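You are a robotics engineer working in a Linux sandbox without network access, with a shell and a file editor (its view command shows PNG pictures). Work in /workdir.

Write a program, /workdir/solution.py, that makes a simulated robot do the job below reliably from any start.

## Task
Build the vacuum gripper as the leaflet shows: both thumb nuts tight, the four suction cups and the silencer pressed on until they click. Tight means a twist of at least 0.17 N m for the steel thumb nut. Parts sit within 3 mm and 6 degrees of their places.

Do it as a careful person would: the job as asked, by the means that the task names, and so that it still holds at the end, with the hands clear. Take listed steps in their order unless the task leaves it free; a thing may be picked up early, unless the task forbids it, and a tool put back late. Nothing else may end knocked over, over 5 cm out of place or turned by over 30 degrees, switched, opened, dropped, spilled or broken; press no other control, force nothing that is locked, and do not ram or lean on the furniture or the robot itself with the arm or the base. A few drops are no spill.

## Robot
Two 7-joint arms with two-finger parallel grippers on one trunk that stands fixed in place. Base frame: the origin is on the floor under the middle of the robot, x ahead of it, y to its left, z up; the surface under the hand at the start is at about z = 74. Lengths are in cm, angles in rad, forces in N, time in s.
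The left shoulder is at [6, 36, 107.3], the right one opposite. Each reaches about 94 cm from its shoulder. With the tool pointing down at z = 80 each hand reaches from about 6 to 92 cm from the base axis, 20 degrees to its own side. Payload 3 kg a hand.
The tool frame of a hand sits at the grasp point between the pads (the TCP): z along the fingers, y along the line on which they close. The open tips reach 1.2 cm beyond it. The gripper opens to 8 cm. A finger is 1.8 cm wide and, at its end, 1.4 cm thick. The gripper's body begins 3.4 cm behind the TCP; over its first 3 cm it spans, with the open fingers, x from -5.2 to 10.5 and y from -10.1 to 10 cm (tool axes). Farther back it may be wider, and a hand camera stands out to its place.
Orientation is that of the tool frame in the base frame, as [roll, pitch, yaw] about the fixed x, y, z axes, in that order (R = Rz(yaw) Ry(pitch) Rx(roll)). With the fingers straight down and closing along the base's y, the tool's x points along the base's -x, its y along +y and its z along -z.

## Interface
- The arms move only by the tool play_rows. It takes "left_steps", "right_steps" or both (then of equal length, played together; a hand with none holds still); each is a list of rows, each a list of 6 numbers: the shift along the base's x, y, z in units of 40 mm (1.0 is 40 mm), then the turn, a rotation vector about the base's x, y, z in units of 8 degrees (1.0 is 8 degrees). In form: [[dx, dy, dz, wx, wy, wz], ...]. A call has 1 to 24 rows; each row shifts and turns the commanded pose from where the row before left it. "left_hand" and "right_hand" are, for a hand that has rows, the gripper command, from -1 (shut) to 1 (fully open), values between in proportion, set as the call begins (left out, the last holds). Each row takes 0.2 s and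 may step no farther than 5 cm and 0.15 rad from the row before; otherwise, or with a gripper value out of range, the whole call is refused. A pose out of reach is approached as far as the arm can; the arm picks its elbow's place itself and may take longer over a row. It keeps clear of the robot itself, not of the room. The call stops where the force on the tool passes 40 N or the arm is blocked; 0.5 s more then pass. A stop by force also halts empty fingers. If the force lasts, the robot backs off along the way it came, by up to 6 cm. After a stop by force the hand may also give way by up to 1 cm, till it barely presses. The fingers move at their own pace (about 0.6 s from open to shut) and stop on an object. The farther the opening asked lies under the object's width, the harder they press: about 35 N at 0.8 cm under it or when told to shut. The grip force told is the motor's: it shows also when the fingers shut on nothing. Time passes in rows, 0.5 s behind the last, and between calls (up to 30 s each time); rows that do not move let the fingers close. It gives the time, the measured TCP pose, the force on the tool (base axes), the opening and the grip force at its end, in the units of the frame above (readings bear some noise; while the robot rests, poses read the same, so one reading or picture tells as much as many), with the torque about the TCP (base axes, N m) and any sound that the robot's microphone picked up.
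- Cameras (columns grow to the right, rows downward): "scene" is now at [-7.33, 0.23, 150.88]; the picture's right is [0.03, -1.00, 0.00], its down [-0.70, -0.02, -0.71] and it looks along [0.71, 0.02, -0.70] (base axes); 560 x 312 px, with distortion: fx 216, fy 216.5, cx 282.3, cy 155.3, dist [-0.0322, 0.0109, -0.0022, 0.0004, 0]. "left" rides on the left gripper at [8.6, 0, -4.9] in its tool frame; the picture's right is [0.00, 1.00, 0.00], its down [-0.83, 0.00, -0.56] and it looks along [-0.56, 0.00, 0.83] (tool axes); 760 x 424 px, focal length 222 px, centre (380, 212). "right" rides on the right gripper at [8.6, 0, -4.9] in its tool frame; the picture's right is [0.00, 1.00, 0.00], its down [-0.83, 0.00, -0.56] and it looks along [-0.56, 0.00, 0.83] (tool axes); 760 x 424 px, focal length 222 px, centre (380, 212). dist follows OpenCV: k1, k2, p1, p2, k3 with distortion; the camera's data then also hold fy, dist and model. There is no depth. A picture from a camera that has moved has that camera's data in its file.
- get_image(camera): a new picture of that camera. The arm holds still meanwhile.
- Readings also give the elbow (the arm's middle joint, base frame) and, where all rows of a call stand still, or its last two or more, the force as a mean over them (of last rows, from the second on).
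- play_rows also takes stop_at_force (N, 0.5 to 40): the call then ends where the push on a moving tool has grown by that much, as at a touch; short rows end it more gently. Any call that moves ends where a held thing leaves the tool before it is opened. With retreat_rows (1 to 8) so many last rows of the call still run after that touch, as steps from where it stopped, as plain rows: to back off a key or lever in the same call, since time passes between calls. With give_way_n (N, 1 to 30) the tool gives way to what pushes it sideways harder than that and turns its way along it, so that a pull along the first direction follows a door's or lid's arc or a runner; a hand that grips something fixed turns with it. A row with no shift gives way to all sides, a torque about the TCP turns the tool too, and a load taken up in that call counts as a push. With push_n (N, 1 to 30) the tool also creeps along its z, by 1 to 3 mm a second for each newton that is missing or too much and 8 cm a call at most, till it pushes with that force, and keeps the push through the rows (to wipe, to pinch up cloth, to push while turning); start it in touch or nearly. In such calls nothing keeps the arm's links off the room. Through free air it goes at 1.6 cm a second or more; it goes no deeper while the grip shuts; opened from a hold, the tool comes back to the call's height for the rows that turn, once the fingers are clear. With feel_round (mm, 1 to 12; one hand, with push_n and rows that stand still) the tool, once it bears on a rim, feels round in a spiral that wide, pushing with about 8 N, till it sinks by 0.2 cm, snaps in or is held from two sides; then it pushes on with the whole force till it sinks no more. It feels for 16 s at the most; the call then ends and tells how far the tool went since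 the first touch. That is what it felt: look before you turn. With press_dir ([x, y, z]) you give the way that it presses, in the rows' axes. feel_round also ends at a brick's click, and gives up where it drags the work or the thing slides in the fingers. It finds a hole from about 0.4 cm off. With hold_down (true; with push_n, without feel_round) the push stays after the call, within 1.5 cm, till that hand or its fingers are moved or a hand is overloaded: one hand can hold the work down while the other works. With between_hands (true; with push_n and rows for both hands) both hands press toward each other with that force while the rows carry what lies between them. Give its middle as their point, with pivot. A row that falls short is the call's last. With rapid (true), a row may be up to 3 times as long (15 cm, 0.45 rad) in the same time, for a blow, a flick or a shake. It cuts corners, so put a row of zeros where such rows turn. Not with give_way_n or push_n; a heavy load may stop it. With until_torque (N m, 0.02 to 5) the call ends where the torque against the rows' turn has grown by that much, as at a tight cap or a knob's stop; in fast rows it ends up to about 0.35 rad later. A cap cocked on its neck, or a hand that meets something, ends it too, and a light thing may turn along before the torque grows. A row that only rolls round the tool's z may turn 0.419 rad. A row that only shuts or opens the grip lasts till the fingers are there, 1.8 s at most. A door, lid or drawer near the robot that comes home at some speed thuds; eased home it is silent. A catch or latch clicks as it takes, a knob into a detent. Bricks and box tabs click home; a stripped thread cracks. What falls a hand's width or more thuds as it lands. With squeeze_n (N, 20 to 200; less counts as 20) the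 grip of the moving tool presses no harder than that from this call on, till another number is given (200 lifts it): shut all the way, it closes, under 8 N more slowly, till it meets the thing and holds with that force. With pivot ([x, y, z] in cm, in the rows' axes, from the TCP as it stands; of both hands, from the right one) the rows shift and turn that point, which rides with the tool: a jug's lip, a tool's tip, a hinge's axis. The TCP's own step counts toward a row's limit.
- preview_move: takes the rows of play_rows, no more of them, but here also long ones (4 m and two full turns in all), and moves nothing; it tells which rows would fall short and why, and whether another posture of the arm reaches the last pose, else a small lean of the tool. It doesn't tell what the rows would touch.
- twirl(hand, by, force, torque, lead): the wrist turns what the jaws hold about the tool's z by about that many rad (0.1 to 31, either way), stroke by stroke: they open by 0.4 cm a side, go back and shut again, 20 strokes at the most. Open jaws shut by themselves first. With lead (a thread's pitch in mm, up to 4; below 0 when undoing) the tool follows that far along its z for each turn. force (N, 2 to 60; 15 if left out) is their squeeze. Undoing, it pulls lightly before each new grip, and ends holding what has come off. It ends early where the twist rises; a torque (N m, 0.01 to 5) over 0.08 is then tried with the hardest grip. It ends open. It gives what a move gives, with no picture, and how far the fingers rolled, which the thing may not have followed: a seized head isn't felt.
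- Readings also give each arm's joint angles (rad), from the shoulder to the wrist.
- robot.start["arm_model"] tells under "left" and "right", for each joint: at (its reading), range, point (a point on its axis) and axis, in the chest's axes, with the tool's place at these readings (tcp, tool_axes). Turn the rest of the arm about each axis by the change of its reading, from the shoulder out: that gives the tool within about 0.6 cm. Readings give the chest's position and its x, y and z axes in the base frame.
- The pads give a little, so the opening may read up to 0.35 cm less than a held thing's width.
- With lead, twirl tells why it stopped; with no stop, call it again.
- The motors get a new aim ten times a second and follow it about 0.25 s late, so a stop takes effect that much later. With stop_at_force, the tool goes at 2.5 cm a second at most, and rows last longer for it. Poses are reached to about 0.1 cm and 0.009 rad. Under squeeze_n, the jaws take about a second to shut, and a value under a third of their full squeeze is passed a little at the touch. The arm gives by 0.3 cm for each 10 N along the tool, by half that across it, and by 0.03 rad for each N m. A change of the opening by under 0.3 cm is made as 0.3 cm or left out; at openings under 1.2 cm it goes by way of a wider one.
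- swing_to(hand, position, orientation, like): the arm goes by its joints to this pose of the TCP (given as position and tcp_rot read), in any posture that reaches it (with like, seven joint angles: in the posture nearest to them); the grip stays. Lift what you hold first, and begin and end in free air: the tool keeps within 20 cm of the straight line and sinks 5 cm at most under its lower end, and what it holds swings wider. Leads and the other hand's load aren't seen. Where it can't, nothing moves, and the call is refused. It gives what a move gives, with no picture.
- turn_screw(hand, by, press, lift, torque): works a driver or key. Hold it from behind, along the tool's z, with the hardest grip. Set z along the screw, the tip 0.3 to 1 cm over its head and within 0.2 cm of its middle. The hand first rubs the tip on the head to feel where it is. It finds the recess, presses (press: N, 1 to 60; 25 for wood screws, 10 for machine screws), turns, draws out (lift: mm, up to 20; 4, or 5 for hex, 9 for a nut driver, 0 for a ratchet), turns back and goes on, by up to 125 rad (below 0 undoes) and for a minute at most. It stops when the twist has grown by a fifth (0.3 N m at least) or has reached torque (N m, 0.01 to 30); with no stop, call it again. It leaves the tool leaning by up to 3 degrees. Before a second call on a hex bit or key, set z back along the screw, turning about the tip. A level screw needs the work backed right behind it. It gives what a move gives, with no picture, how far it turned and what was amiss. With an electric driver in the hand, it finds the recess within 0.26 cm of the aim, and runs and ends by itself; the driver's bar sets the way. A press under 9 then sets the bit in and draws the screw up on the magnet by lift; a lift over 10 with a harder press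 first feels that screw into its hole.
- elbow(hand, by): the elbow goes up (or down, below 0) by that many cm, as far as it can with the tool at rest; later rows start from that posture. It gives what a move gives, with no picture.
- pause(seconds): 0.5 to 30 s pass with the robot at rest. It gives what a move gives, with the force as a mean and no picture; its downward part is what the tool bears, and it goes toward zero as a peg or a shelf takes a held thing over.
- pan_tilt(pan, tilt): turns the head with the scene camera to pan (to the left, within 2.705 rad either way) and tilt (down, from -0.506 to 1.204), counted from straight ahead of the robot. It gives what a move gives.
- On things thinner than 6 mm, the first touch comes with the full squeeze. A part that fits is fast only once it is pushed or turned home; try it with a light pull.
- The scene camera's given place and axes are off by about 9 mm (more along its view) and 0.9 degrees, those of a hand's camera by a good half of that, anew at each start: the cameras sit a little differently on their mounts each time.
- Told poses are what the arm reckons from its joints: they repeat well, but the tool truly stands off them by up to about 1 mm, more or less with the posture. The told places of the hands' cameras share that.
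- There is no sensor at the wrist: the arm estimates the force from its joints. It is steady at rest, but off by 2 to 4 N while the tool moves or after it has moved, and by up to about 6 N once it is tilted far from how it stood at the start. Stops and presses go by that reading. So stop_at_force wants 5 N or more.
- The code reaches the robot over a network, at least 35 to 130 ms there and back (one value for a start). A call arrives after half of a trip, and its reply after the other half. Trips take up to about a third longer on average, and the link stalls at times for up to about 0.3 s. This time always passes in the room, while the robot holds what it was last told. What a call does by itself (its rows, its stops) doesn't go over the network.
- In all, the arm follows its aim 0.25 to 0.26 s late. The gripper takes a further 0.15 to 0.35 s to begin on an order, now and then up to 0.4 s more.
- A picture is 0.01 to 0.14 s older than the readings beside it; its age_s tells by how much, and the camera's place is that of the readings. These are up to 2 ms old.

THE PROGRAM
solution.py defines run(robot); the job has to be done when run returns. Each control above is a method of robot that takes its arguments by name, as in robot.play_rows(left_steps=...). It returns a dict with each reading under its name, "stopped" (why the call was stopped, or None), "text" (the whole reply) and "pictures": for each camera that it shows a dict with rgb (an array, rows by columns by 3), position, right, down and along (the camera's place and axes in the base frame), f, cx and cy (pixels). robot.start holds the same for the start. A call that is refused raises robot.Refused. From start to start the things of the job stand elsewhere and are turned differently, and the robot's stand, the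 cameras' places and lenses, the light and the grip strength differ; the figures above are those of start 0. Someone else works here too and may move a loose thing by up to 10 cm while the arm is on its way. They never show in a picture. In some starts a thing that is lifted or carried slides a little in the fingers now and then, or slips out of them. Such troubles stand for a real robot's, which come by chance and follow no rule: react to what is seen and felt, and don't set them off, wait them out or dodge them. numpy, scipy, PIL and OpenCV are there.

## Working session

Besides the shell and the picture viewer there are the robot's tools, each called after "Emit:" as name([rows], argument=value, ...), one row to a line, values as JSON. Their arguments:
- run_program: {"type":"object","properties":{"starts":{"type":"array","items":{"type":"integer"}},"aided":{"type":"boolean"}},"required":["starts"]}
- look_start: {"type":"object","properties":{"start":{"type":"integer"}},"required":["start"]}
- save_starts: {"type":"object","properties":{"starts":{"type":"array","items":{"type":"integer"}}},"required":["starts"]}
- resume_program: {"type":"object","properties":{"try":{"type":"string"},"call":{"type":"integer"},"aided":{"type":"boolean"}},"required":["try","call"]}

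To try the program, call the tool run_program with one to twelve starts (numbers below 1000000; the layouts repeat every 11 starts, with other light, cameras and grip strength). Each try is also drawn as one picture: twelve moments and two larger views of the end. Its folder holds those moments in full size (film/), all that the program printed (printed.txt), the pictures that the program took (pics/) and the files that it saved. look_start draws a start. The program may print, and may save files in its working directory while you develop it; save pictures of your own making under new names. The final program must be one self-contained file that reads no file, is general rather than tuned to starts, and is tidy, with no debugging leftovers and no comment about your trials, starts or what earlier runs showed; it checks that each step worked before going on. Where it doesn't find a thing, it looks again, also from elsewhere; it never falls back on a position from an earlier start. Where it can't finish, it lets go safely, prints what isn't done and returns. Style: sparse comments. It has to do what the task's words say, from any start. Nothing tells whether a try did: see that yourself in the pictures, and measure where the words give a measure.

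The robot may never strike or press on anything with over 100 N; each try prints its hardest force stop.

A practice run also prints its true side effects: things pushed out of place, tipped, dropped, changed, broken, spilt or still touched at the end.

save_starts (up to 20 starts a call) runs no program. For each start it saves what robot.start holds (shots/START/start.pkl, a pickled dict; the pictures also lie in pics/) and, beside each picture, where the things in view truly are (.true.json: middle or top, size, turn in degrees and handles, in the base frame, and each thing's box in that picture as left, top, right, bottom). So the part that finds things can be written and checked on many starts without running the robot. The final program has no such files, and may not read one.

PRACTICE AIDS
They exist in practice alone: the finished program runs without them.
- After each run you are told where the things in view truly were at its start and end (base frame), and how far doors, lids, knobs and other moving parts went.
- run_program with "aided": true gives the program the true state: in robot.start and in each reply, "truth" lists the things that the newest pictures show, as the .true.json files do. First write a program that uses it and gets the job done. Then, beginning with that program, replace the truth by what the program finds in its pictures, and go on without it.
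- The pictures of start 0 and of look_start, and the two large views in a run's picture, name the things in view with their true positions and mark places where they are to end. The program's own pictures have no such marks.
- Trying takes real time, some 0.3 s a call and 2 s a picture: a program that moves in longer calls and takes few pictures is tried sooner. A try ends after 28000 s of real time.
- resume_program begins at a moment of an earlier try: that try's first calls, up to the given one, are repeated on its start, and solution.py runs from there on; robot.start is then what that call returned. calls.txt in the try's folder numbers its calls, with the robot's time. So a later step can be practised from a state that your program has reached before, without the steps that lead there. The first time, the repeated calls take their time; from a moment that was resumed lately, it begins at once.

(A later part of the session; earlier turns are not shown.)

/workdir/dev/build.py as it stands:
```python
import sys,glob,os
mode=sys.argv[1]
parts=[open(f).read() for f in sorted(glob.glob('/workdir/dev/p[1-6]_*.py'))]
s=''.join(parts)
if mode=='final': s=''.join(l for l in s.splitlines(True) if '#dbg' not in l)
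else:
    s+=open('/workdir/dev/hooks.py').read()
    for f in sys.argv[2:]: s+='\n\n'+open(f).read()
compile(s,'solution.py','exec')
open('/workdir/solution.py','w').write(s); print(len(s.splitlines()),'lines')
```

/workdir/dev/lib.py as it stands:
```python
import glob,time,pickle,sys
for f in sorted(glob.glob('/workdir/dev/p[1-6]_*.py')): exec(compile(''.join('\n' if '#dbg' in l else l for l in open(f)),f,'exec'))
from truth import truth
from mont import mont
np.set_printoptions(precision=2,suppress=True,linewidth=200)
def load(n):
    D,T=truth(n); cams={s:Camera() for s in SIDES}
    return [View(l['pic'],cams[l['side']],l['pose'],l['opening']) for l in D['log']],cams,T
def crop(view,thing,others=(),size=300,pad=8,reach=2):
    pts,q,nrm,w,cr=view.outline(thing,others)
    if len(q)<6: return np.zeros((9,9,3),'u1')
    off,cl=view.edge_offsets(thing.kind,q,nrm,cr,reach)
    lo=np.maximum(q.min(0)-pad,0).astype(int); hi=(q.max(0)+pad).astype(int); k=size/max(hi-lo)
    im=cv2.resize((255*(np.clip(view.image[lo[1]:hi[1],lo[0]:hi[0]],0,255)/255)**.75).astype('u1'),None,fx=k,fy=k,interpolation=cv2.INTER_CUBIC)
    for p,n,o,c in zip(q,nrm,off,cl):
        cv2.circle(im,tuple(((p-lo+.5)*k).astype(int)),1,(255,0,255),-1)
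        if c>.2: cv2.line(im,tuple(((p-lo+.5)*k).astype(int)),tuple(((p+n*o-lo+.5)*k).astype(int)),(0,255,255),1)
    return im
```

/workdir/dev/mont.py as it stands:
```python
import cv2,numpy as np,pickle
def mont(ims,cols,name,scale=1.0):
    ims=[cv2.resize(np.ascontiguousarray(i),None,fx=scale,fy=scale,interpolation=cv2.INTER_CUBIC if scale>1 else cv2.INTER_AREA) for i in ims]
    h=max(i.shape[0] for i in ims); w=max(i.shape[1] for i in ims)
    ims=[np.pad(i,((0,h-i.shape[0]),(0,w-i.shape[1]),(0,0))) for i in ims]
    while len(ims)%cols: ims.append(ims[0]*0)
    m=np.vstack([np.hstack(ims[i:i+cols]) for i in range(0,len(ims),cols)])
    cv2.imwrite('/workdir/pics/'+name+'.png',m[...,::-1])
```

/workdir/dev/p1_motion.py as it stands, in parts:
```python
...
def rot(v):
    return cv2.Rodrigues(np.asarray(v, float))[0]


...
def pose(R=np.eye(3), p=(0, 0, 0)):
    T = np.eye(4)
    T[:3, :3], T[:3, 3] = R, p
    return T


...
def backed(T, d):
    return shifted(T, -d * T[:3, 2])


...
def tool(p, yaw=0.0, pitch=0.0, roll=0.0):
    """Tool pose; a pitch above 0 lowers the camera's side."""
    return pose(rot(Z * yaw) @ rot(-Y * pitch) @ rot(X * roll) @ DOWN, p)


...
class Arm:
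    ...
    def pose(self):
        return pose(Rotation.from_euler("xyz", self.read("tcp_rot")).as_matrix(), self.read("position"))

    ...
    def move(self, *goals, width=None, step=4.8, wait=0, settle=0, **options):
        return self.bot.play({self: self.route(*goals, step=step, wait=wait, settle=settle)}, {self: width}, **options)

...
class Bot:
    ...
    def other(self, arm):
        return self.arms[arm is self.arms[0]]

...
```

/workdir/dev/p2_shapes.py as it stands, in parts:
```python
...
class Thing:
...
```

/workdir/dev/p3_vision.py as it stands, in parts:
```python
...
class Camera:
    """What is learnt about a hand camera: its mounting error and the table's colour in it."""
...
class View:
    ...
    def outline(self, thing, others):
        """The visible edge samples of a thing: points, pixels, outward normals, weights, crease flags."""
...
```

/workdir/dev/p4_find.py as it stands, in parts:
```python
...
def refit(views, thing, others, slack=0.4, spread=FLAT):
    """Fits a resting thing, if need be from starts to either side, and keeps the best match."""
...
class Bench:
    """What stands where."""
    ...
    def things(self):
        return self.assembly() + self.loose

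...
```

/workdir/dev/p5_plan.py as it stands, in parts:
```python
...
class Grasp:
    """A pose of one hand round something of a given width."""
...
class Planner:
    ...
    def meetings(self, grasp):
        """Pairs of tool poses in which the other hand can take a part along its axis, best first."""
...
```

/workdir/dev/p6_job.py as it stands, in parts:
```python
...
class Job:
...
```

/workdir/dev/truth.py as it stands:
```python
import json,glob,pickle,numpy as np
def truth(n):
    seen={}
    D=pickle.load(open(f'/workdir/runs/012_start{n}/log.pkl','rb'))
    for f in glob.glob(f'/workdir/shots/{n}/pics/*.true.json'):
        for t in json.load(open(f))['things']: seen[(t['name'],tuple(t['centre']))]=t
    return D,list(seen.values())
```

```bash
cd /workdir/runs
ls -d 01[3-5]*; for n in 4 0 1 6; do python - $n <<'E'
import sys,glob,os,pickle,time
n=sys.argv[1]; fs=sorted(glob.glob(f'015_start{n}/view*.pkl')); print(n,len(fs),[time.strftime('%H:%M',time.gmtime(os.path.getmtime(f))) for f in fs[::12]], time.strftime('%H:%M',time.gmtime(os.path.getmtime(f'015_start{n}/film.png'))))
E
done; for n in 0 6; do echo == $n; grep -v "opening\|sight\|sits True\|stroke" 015_start$n/trace.txt | sed 's/stopped in row.*got/STOP/' | cut -c1-150; grep stroke 015_start$n/trace.txt | awk '{printf "%s%s:%s ", $5, ($6=="None"?"":"s"), $(NF-3)}' | cut -c1-700; echo; done; tail -8 015_start4/trace.txt | cut -c1-200
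```

```text
013_start4
015_start0
015_start1
015_start4
015_start6
4 74 ['10:58', '11:00', '11:03', '11:06', '11:09', '11:29', '12:19'] 00:00
0 73 ['10:58', '11:00', '11:05', '11:09', '11:11', '12:10', '13:32'] 00:00
1 64 ['10:58', '11:00', '11:01', '11:04', '11:07', '11:08'] 00:00
6 78 ['10:58', '11:01', '11:03', '11:08', '13:38', '13:42', '13:45'] 00:00
== 0
[18 v12 t13] survey [73.72  8.19] -93.92 0.96 lacking {} bar[63.2, 35.3]:0.97 bar[82.7, 12.0]:0.94 ste[77.3, 34.5]:0.95 ste[86.2, 2.6]:0.95 ste[92.1, 
[21 v13 t50] take stem left [58.1   8.42 76.15] seen 0.87 [-0.   -0.02 -0.  ] [ 0.  0. -1.]
[30 v15 t64]   insert None [ 0.03  0.02 -0.03] [-0.2, -0.6, 2.1]
[35 v17 t70] take stem left [77.3  34.41 76.15] seen 0.89 [ 0.01 -0.07 -0.  ] [ 0.  0. -1.]
[42 v19 t82]   insert None [ 0.06 -0.03  0.  ] [0.2, -0.8, 1.7]
[47 v21 t89] take stem left [86.15  2.63 76.15] seen 0.74 [-0.04  0.08 -0.  ] [ 0.44 -0.18 -0.88]
[54 v21 t103] set down None [ 0.03 -0.01  0.09] [-0.1, 1.6, 1.0] [ 61.76 -12.3   76.53]
[57 v22 t108] take stem left [ 61.96 -12.4   76.33] seen 0.84 [-0.07  0.01 -0.  ] [ 0.  0. -1.]
[66 v24 t123]   insert STOP [ 0.05 -0.02  1.1 ] [-0.4, -0.1, 1.6]
[67 v24 t129]   felt [0.1  0.01 0.32] [-0.3, -1.7, 1.1] 
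[69 v24 t131]   insert STOP [0.08 0.01 0.31] [-0.8, -2.2, 1.0]
[70 v24 t140]   felt [0.22 0.45 0.27] [-1.4, -0.8, 3.1] 
[72 v24 t142]   insert None [0.26 0.44 0.27] [-3.1, -0.9, 5.1]
[78 v26 t154] take stem right [ 91.99 -12.29  76.15] seen 0.8 [-0.08  0.    0.  ] [ 0.64  0.17 -0.75]
[85 v26 t167] set down None [-0.03  0.03 -0.03] [0.7, -1.8, 2.4] [ 61.65 -12.5   76.46]
[88 v27 t172] take stem right [ 62.04 -12.46  76.22] seen 0.9 [ 0.04 -0.09 -0.  ] [ 0.  0. -1.]
[97 v29 t185]   insert STOP [-0.05 -0.02  0.74] [1.4, -0.5, 1.4]
[98 v29 t188]   felt [-0.15 -0.05  0.06] [0.0, -0.6, 0.9] 
[100 v29 t190]   insert None [-0.15 -0.05  0.06] [-0.8, -2.7, 3.8]
[106 v31 t199] take bar left [63.19 35.22 74.5 ] seen 0.96 [ 0.04 -0.05 -0.  ] [ 0.  0. -1.]
[117 v33 t216]   insert None [-0.04  0.05  0.09] [-0.4, -0.4, 0.4]
[120 v34 t218] TROUBLE a nut has been moved
[139 v46 t235] survey [74.05  8.55] -94.46 0.89 lacking {} bar[82.7, 12.0]:0.96 nut[68.9, -14.7]:0.98 nut[61.0, -3.9]:0.94 cup[70.6, -29.9]:0.95 cup[6
[142 v47 t253] take bar left [82.68 11.99 74.5 ] seen 0.94 [-0.03 -0.   -0.  ] [ 0.08 -0.02 -1.  ]
[149 v47 t266] set down None [ 0.01  0.09 -0.01] [1.6, 0.0, 1.8] [59.74 -8.62 75.62]
[152 v48 t269] take bar left [ 62.03 -12.36  74.51] seen 0.92 [-0.01 -0.04  0.  ] [ 0.  0. -1.]
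[161 v50 t285]   insert None [ 0.05 -0.02  0.02] [-1.3, 1.5, 0.9]
[166 v52 t290] take nut left [60.93 -3.79 74.7 ] seen 0.92 [-0.04  0.07 -0.  ] [ 0.  0. -1.]
[175 v54 t304]   insert STOP [-0.03  0.01  0.02] [-0.3, -0.8, 1.0]
[736 v54 t937] TROUBLE the fingers did not close on the nut
[755 v66 t955] survey [73.96  8.43] -133.57 0.84 lacking {} nut[68.9, -14.7]:0.98 cup[64.5, 12.1]:0.94 cup[71.4, 20.4]:0.93 cup[70.6, -29.9]:0.93 cup[
[758 v67 t972] take nut left [76.05  6.39 77.5 ] seen 0.86 [-0.01 -0.04 -0.  ] [ 0.  0. -1.]
[798 v69 t1024] take nut right [ 68.9  -14.72  74.7 ] seen 0.92 [ 0.03 -0.02 -0.  ] [ 0.  0. -1.]
[805 v69 t1035] set down None [0.04 0.12 0.01] [0.2, 0.0, -0.2] [ 64.4 -14.   75.5]
[809 v70 t1044] take nut left [ 64.5  -13.8   74.64] seen 0.92 [0.09 0.02 0.  ] [ 0.  0. -1.]
[818 v72 t1058]   insert None [-0.    0.11 -0.08] [0.5, 0.6, 1.5]
[1918 v73 t2213] TROUBLE the nut does not sit as it should
0.83:-0.03 1.66:-0.06 2.5:-0.02 3.33:-0.02 4.16:-0.01 4.99:-0.02 5.53:-0.04 6.05s:-0.06 6.08s:-0.02 6.12s:-0.17 6.16s:-0.17 6.22s:-0.14 6.27s:-0.22 6.27s:0.02 6.27s:-0.15 6.31s:-0.13 6.38s:-0.12 6.38s:0.04 6.39s:0.07 6.39s:0.04 6.4s:0.01 6.4s:0.01 6.4s:0.08 6.4s:0.02 6.4s:0.02 6.4s:0.14 6.47:-0.03 6.47s:0.08 6.48s:0.09 6.48s:0.09 6.49s:0.12 6.56:0.11 6.63:0.07 6.63s:0.09 6.64s:0.16 6.71:-0.02 6.71s:0.14 6.78:0.04 6.79s:0.02 6.79s:0.1 6.79s:0.0 6.8s:0.08 6.8s:0.04 6.81s:0.08 6.81s:-0.1 6.81s:0.03 6.82s:-0.04 6.82s:0.0 6.83s:0.02 6.83s:0.03 6.83s:-0.01 6.84s:0.06 6.85s:-0.09 6.87s:-0.11 6.89s:-0.12 6.91s:-0.18 6.93s:-0.13 6.96s:0.0 6.99s:-0.2 7.07s:-0.11 7.08s:0.0 7.08s:-0.06 7.1s:-0.1 7.15s:-

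== 6
[18 v12 t12] survey [71.21  9.05] 155.77 0.96 lacking {} bar[66.5, 22.6]:0.97 bar[57.3, 28.0]:0.88 ste[65.6, 28.4]:0.93 ste[66.1, 40.2]:0.92 ste[71.2,
[21 v13 t51] take stem left [71.2  27.06 76.15] seen 0.9 [ 0.02 -0.   -0.  ] [ 0.  0. -1.]
[28 v15 t62]   insert None [ 0.03 -0.04 -0.02] [-1.7, 0.6, 1.8]
[33 v17 t68] take stem left [65.6  28.43 76.15] seen 0.89 [ 0.03 -0.01 -0.  ] [ 0.  0. -1.]
[44 v19 t83]   insert None [0.07 0.04 0.01] [-0.2, -1.2, 0.8]
[49 v21 t88] take stem left [66.15 40.1  76.15] seen 0.89 [ 0.04 -0.07 -0.  ] [ 0.  0. -1.]
[60 v23 t104]   insert None [-0.02  0.03 -0.  ] [0.8, 0.4, 0.1]
[65 v25 t108] take stem left [56.96 14.75 76.15] seen 0.88 [ 0.05 -0.02 -0.  ] [ 0.  0. -1.]
[76 v27 t123]   insert None [ 0.06 -0.04  0.03] [-1.5, -1.3, 1.0]
[81 v29 t127] take bar left [57.35 28.02 74.5 ] seen 0.96 [ 0.05 -0.01  0.  ] [ 0.  0. -1.]
[92 v31 t144]   insert None [-0.01 -0.01  0.04] [-2.5, 2.2, 0.5]
[97 v33 t149] take bar left [66.6  22.61 74.5 ] seen 0.96 [ 0.06  0.02 -0.  ] [ 0.  0. -1.]
[107 v35 t164]   insert STOP [ 0.07 -0.03  0.87] [0.5, 0.3, -3.5]
[108 v35 t175]   felt [-0.65 -0.22 -0.12] [-2.9, 0.6, 6.9] 
[110 v35 t176]   insert None [-0.65 -0.21 -0.11] [-1.0, 0.4, -0.2]
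[115 v37 t182] take nut left [ 60.53 -19.19  74.7 ] seen 0.86 [-0.07 -0.05  0.  ] [ 0.  0. -1.]
[126 v39 t200]   insert None [ 0.03  0.05 -0.02] [-1.0, 0.0, 1.3]
[346 v41 t462] take nut left [88.92 11.62 74.7 ] seen 0.92 [-0.    0.03 -0.  ] [ 0.48 -0.01 -0.88]
[353 v41 t474] set down None [-0.05 -0.07  0.05] [-2.5, -0.3, 0.0] [62.55 -7.53 75.68]
[356 v42 t479] take nut left [62.68 -7.66 74.77] seen 0.84 [-0.05  0.01  0.  ] [ 0.  0. -1.]
[366 v44 t493]   insert STOP [-0.03  0.    0.02] [-1.9, -2.9, -2.5]
[2322 v45 t2343] TROUBLE the nut does not sit as it should
[2341 v57 t2361] survey [70.09  9.23] 156.52 0.87 lacking {} cup[69.5, -17.8]L:0.95 cup[84.3, 5.7]:0.92 cup[82.2, 17.9]:0.93 cup[89.2, 20.0]:0.91 sil[
[2344 v58 t2376] take nut left [68.96  6.63 77.5 ] seen 0.92 [0.03 0.06 0.  ] [ 0.  0. -1.]
[2440 v58 t2468] TROUBLE the fingers did not close on the nut
[2459 v70 t2484] survey [69.82  6.97] 148.93 0.9 lacking {} cup[69.5, -17.8]L:0.95 cup[84.3, 5.8]:0.94 cup[82.2, 17.9]:0.94 cup[89.2, 20.0]:0.95 sil[7
[2462 v71 t2499] take nut right [68.48  4.59 77.5 ] seen 0.85 [ 0.15  0.1  -0.  ] [ 0.  0. -1.]
[2502 v73 t2545] take cup left [82.16 17.96 75.1 ] seen 0.82 [-0.01  0.07  0.  ] [ 0.  0. -1.]
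[2513 v75 t2560]   insert None [ 0.04 -0.06  0.14] [-2.9, -1.6, -0.3]
[2514 v75 t2562]   press 0.4 80.02 [-3.5, -1.0, 5.7] 
[2515 v75 t2563]   press 0.8 80.02 [-6.2, -0.7, 11.8] 
[2516 v75 t2565]   press 1.2 80.01 [-7.0, 0.4, 18.0] 
[2517 v75 t2567]   press 1.6 79.86 [-8.7, 2.6, 22.0] heard: snap
[2524 v77 t2577] take cup right [ 69.47 -17.78  74.96] seen 0.89 [0.01 0.01 0.  ] [ 0.  0. -1.]
[2531 v77 t2589] set down None [-0.    0.    0.02] [0.0, -0.2, 1.5] [67.15 -8.71 75.49]
[2535 v78 t2598] take cup left [67.08 -8.75 75.05] seen 0.9 [-0.11  0.06  0.  ] [ 0.  0. -1.]
[2540 v78 t2606] TROUBLE the hands cannot meet to turn the cup up
0.83:0.02 1.07s:0.02 1.9:-0.03 2.73:0.02 3.57:-0.03 4.4:-0.08 5.23:0.04 5.77:0.0 6.04s:-0.01 6.05s:-0.09 6.08s:0.02 6.09s:-0.04 6.12s:-0.05 6.13s:-0.06 6.16s:-0.1 6.17s:-0.05 6.21s:-0.15 6.21s:-0.04 6.26s:-0.24 6.27s:-0.1 6.3s:-0.12 6.34s:-0.15 6.34s:-0.06 6.36s:-0.06 6.38s:-0.05 6.42s:-0.17 6.43s:-0.08 6.5s:0.11 6.57:0.28 0.83:0.04 1.66:-0.02 2.49:-0.02 3.33:0.05 4.16:-0.04 4.94s:0.02 5.48:-0.03 5.63s:0.03 6.04s:-0.12 6.05s:-0.07 6.06s:-0.04 6.07s:0.03 6.07s:0.01 6.08s:-0.04 6.09s:-0.12 6.09s:-0.16 6.1s:-0.11 6.1s:-0.13 6.11s:-0.07 6.12s:-0.12 6.13s:-0.11 6.13s:-0.12 6.14s:-0.08 6.14s:-0.23 6.15s:-0.17 6.15s:-0.1 6.16s:-0.14 6.17s:-0.08 6.18s:-0.12 6.19s:-0.15 6.2s:0.06 6.2s:0.0 6.21s:-0.03

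[858 v71 t1096]   opening 2.37 [-1.5, 1.4, 2.0]
[861 v71 t1100]   stroke 7.33 stopped in row 3 (right hand): the torque grew by the amount asked; the commanded pose is now the measured one twist 0.14 [1.9, -0.2, -0.8]
[866 v71 t1105]   opening 2.37 [3.4, 1.3, -1.1]
[869 v71 t1109]   stroke 7.4 None twist 0.34 [0.5, 0.0, -0.9]
[872 v72 t1111]   sits True True 0.21 0.71 [ 0.03 -0.13  0.26]
[874 v73 t1116] take cup right [ 72.23 -38.18  75.1 ] seen 0.87 [-0.01  0.05  0.  ] [ 0.  0. -1.]
[878 v73 t1123]   opening 1.6 [0.2, -0.4, -0.5]
[880 v74 t1127] TROUBLE the manifold is not where it was
```

```bash
cd /workdir/dev; cat > vw.py <<'E'
from lib import *
def getview(run,k):
    l=pickle.load(open(f'/workdir/runs/{run}/view{k:03d}.pkl','rb')); c=Camera(); c.error=l['error']; c.table=l['table']
    v=View(l['pic'],c,l['pose'],l['opening']); b=Bench(); st=l['state']
    if st:
        b.manifold=Thing('manifold',st['manifold']); b.loose=[Thing(*x) for x in st['loose']]
        for s,(f,g) in zip(b.slots,st['slots']): s.filled,s.fast=f,g
    return v,b,l
def over(v,things,box=None,k=1):
    im=(255*(np.clip(v.image,0,255)/255)**.75).astype('u1')
    x0,y0,x1,y1=box or (0,0,760,424); im=cv2.resize(im[y0:y1,x0:x1],None,fx=k,fy=k,interpolation=cv2.INTER_CUBIC)
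    for t in things:
        for p in v.outline(t,things)[1]: cv2.circle(im,tuple(((p-[x0,y0]+.5)*k).astype(int)),1,(255,0,255),-1)
    return im
if __name__=='__main__':
    run=sys.argv[1]; ims=[]
    for k in map(int,sys.argv[2:]):
        v,b,l=getview(run,k); th=b.things() if b.manifold else []
        if l['held']: th.append(Thing(l['held'],v.hand@l['hold']))
        ims.append(over(v,th))
    mont(ims,2,'vw')
E
cat > d5.py <<'E'
from vw import *
ims=[]
for run,k in [('015_start4',42),('015_start4',43),('015_start4',34),('015_start4',38),('015_start0',28),('015_start6',35),('015_start6',39),('015_start6',75)]:
    v,b,l=getview(run,k); p=Thing(l['held'],v.hand@l['hold']); refit([v],b.manifold,b.things()+[p])
    ims.append(over(v,b.things()+[p],(320,130,440,290),3))
mont(ims,4,'vw')
E
python d5.py
```

```text
(no output)
```

View /workdir/pics/vw.png

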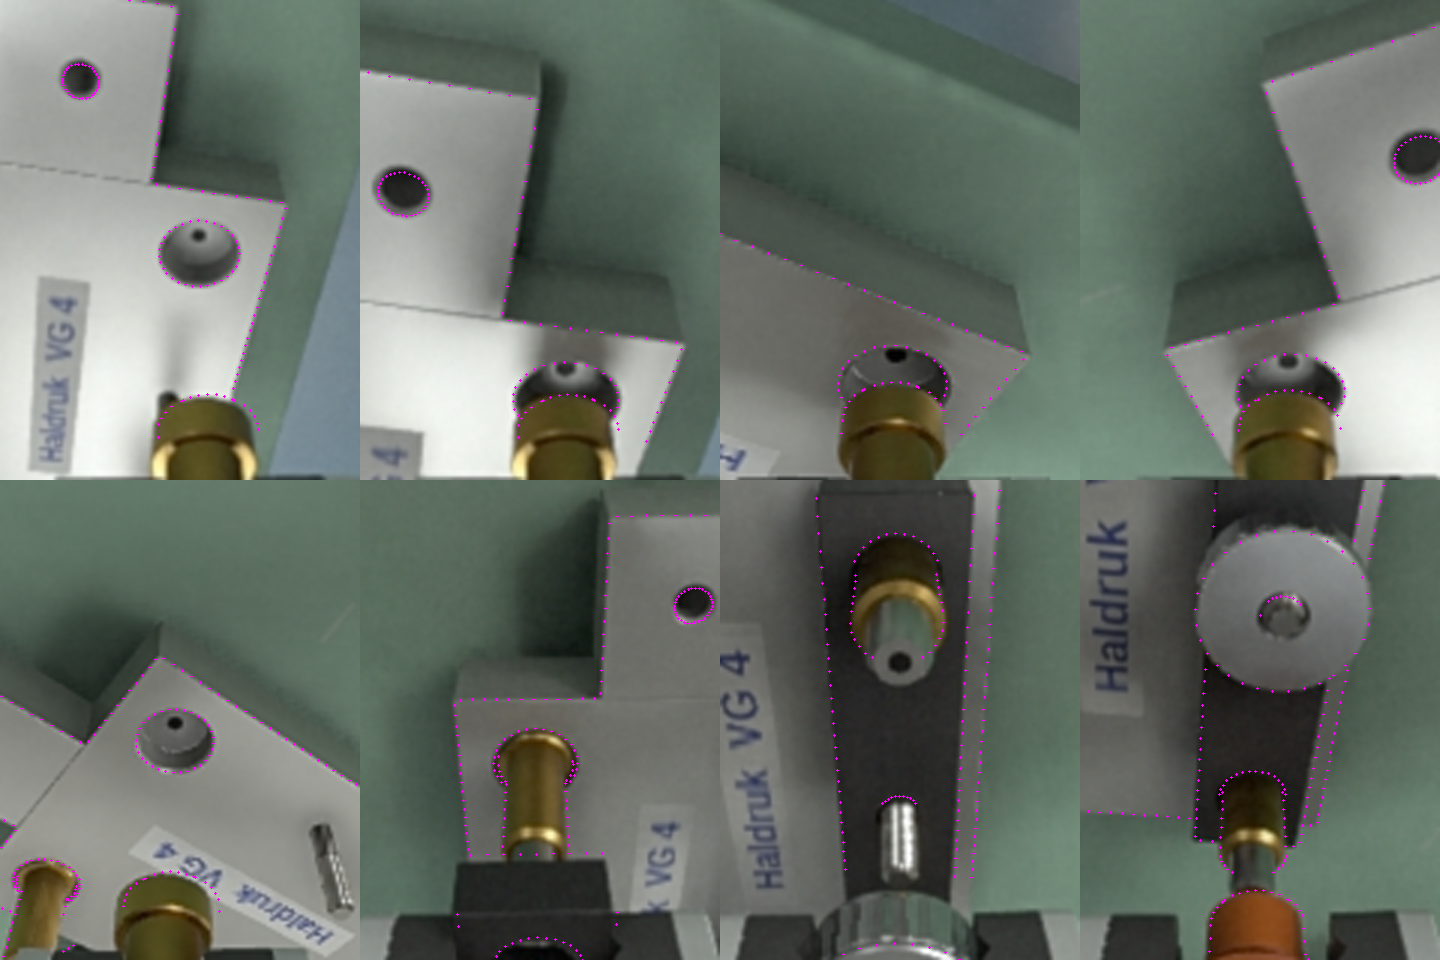

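```bash
cd /workdir/runs; grep -B3 "did not close" 015_start0/trace.txt 015_start6/trace.txt | cut -c1-200; grep -n -i "preview" 015_start6/calls.txt | head -4 | cut -c1-600; sed -n '730,738p' 015_start0/calls.txt | cut -c1-260; tail -5 015_start6/calls.txt | cut -c1-300
```

```text
015_start0/trace.txt-[726 v54 t925]   opening 2.36 [-1.4, -0.5, 1.4]
015_start0/trace.txt-[729 v54 t930]   stroke 7.46 stopped in row 6 (left hand): the held thing left the tool; the commanded pose is now the measured one twist 0.0 [0.0, -2.4, 1.6]
015_start0/trace.txt-[734 v54 t935]   opening 0.0 [0.1, 0.1, 1.5]
015_start0/trace.txt:[736 v54 t937] TROUBLE the fingers did not close on the nut
--
015_start6/trace.txt-[2430 v58 t2459]   opening 2.32 [-4.5, -0.9, -1.8]
015_start6/trace.txt-[2433 v58 t2462]   stroke 0.18 stopped in row 2 (left hand): the torque grew by the amount asked; the commanded pose is now the measured one twist 0.01 [1.4, -1.8, -0.7]
015_start6/trace.txt-[2438 v58 t2466]   opening 0.0 [-1.7, 2.2, -1.6]
015_start6/trace.txt:[2440 v58 t2468] TROUBLE the fingers did not close on the nut
2541:2541 2606.7 s preview_move
2542:2542 2606.7 s preview_move
2543:2543 2606.8 s preview_move
2544:2544 2606.8 s preview_move
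730 930.4 s play_rows
731 931.6 s play_rows
732 932.7 s play_rows
733 933.7 s play_rows
734 934.9 s play_rows
735 936.1 s play_rows
736 936.9 s play_rows
737 940.9 s play_rows
738 944.3 s play_rows
2577 2608.7 s preview_move
2578 2608.8 s preview_move
2579 2608.8 s preview_move
2580 2608.9 s preview_move
2581 2613.2 s play_rows
```

```bash
cd /workdir/dev; cat > e_meet.py <<'E'
def run(robot):
    job=Job(robot); bot=job.bot
    for a in bot.arms: a.move(a.rest)
    for giver in bot.arms:
      taker=bot.other(giver)
      giver.move(tool((66,9*giver.out,93),0.5*giver.out))
      for kind,R in (('silencer',rot(Y*np.pi/2)),('cup',rot(X*np.pi))):
        th=Thing(kind,pose(R,(0,0,0))); g=Grasp(giver,tool((0,0,0.55)),1,thing=th)
        for A,B in job.plan.meetings(g)[:24:2]:
            out=[]
            for arm,route in ((giver,giver.route(A)),(taker,taker.route(backed(B,9),B))):
                rows=bot.rows(route[::len(route) // 24 + 1] + route[-1:])[:24]
                out.append(robot.preview_move(**{f"{arm.side}_steps": rows.tolist()})["text"].replace('\n',' ')[:170])
            print(giver.side,kind,A[:3,2].round(1),A[:3,0].round(1),B[:3,0].round(1),A[0,3],out,file=open('meet.txt','a'))
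      giver.move(giver.rest)
E
python build.py dev e_meet.py
```

```text
1492 lines
```

Emit:
run_program(starts=[4], aided=true)

```text
start 4: the program ran to its end; ended at 23 s after 102 calls; force stops 0; side effects: none; picture: runs/016_start4/film.png
truly, at the start (base frame, cm): gripper manifold middle [61.5, -4.2, 76.2], turned -94.0 degrees; brass cup stem middle [73.6, -12.3, 76.1], turned 90.0 degrees; brass cup stem middle [74.1, 24.3, 76.1], turned 120.0 degrees; brass cup stem middle [60.0, 8.2, 76.1], turned -22.0 degrees; brass cup stem middle [85.1, -10.1, 76.1], turned -45.0 degrees; clamp bar middle [77.2, -4.6, 74.5], turned -1.0 degrees; clamp bar middle [63.1, 19.4, 74.5], turned -116.0 degrees; suction cup middle [72.1, -38.2, 75.1], turned -34.0 degrees; suction cup middle [79.5, -19.9, 75.1], turned 73.0 degrees; suction cup middle [71.8, 2.2, 75.1], turned -174.0 degrees; suction cup middle [60.5, -17.7, 75.1], turned -60.0 degrees; steel thumb nut middle [59.9, -25.6, 74.7], turned -89.0 degrees; steel thumb nut middle [70.0, -16.3, 74.7], turned -109.0 degrees; silencer cartridge middle [81.0, 1.2, 74.7], turned -55.0 degrees; silencer block middle [67.0, -22.0, 74.9], turned -90.0 degrees; stem block middle [82.0, 11.0, 74.7], turned -90.0 degrees
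truly, at the end (base frame, cm): gripper manifold middle [61.5, -4.2, 76.2], turned -94.0 degrees; brass cup stem middle [73.6, -12.3, 76.1], turned 90.0 degrees; brass cup stem middle [74.1, 24.3, 76.1], turned 120.0 degrees; brass cup stem middle [60.0, 8.2, 76.1], turned -22.0 degrees; brass cup stem middle [85.1, -10.1, 76.1], turned -45.0 degrees; clamp bar middle [77.2, -4.6, 74.5], turned -1.0 degrees; clamp bar middle [63.1, 19.4, 74.5], turned -116.0 degrees; suction cup middle [72.1, -38.2, 75.1], turned -34.0 degrees; suction cup middle [79.5, -19.9, 75.1], turned 73.0 degrees; suction cup middle [71.8, 2.2, 75.1], turned -174.0 degrees; suction cup middle [60.5, -17.7, 75.1], turned -60.0 degrees; steel thumb nut middle [59.9, -25.6, 74.7], turned -89.0 degrees; steel thumb nut middle [70.0, -16.3, 74.7], turned -109.0 degrees; silencer cartridge middle [81.0, 1.2, 74.7], turned -55.0 degrees; silencer block middle [67.0, -22.0, 74.9], turned -90.0 degrees
```

```bash
cd /workdir/runs; sed 's/(left hand)//g; s/(right hand)//g; s/every row is in reach/OK/g' 016_start4/meet.txt | cut -c1-330 | awk 'NR<=8 || (NR>12 && NR<=19) || (NR>24 && NR<=28) || (NR>36 && NR<=40)'; sed -n '715,729p' <(grep -n "" 015_start0/trace.txt | head -0) ; grep -B14 "did not close" 015_start0/trace.txt | head -15 | sed 's/stopped in row.*one/STOP/' | cut -c1-120
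```

```text
left silencer [ 0.  -0.7 -0.7] [ 0.   0.7 -0.7] [ 0.  -0.7 -0.7] 54.0 ['OK', 'OK']
left silencer [ 0.2 -0.7 -0.7] [ 0.2  0.7 -0.7] [ 0.2 -0.7 -0.7] 54.0 ['OK', 'OK']
left silencer [ 0.4 -0.7 -0.6] [ 0.4  0.7 -0.6] [ 0.4 -0.7 -0.6] 54.0 ['OK', 'OK']
left silencer [ 0.3 -0.7 -0.7] [-0.3  0.7 -0.7] [ 0.3 -0.7 -0.7] 54.0 ['OK', 'OK']
left silencer [-0.3 -0.7 -0.7] [ 0.3  0.7 -0.7] [-0.3 -0.7 -0.7] 54.0 ['OK', 'OK']
left silencer [-0.1 -0.7 -0.7] [ 0.4  0.6 -0.7] [-0.1 -0.7 -0.7] 54.0 ['OK', 'OK']
left silencer [ 0.4 -0.6 -0.7] [-0.1  0.7 -0.7] [ 0.4 -0.6 -0.7] 54.0 ['OK', 'OK']
left silencer [-0.2 -0.7 -0.7] [-0.2  0.7 -0.7] [-0.2 -0.7 -0.7] 54.0 ['OK', 'OK']
left cup [ 0. -1.  0.] [ 0.  0. -1.] [0. 0. 1.] 54.0 ['OK', 'OK']
left cup [ 0. -1.  0.] [ 0.  0. -1.] [ 0.  0. -1.] 54.0 ['OK', 'OK']
left cup [ 0. -1.  0.] [-0.  0.  1.] [ 0.  0. -1.] 54.0 ['OK', 'OK']
left cup [ 0. -1.  0.] [-0.  0.  1.] [-0.  0.  1.] 54.0 ['OK', 'OK']
left cup [ 0. -1.  0.] [-0.3  0.  -1. ] [-0.3  0.  -1. ] 54.0 ['OK', 'OK']
left cup [ 0. -1.  0.] [-0.3  0.   1. ] [ 0.3  0.  -1. ] 54.0 ['OK', 'OK']
left cup [ 0. -1.  0.] [-0.3  0.   1. ] [-0.3  0.   1. ] 54.0 ['OK', 'OK']
right silencer [ 0.   0.7 -0.7] [ 0.  -0.7 -0.7] [ 0.   0.7 -0.7] 54.0 ['OK', 'OK']
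right silencer [ 0.2  0.7 -0.7] [ 0.2 -0.7 -0.7] [ 0.2  0.7 -0.7] 54.0 ['OK', 'OK']
right silencer [ 0.4  0.7 -0.6] [ 0.4 -0.7 -0.6] [ 0.4  0.7 -0.6] 54.0 ['OK', 'OK']
right silencer [-0.3  0.7 -0.7] [ 0.3 -0.7 -0.7] [-0.3  0.7 -0.7] 54.0 ['OK', 'OK']
right cup [0. 1. 0.] [0. 0. 1.] [ 0.  0. -1.] 54.0 ['OK', 'OK']
right cup [0. 1. 0.] [0. 0. 1.] [0. 0. 1.] 54.0 ['OK', 'OK']
right cup [0. 1. 0.] [ 0.  0. -1.] [-0.  0.  1.] 54.0 ['OK', 'OK']
right cup [0. 1. 0.] [ 0.  0. -1.] [ 0.  0. -1.] 54.0 ['OK', 'OK']
[681 v54 t877]   stroke 7.28 STOP twist -0.16 [1.2, -1.8, 0.6]
[686 v54 t882]   opening 2.39 [0.4, -0.1, 0.5]
[689 v54 t886]   stroke 7.34 STOP twist -0.18 [0.1, -1.1, 0.2]
[694 v54 t891]   opening 2.39 [-2.8, -0.2, 2.2]
[697 v54 t894]   stroke 7.34 STOP twist -0.03 [0.0, 0.5, 0.8]
[702 v54 t898]   opening 2.38 [-1.9, 0.1, 1.1]
[705 v54 t901]   stroke 7.34 STOP twist 0.07 [-0.4, -1.4, 0.4]
[710 v54 t906]   opening 2.39 [0.8, -1.0, 1.1]
[713 v54 t911]   stroke 7.35 STOP twist 0.0 [1.4, -0.5, 0.7]
[718 v54 t916]   opening 2.38 [-0.5, -0.9, 1.5]
[721 v54 t920]   stroke 7.35 STOP twist 0.06 [-0.6, -0.8, 1.8]
[726 v54 t925]   opening 2.36 [-1.4, -0.5, 1.4]
[729 v54 t930]   stroke 7.46 STOP twist 0.0 [0.0, -2.4, 1.6]
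[734 v54 t935]   opening 0.0 [0.1, 0.1, 1.5]
[736 v54 t937] TROUBLE the fingers did not close on the nut
```

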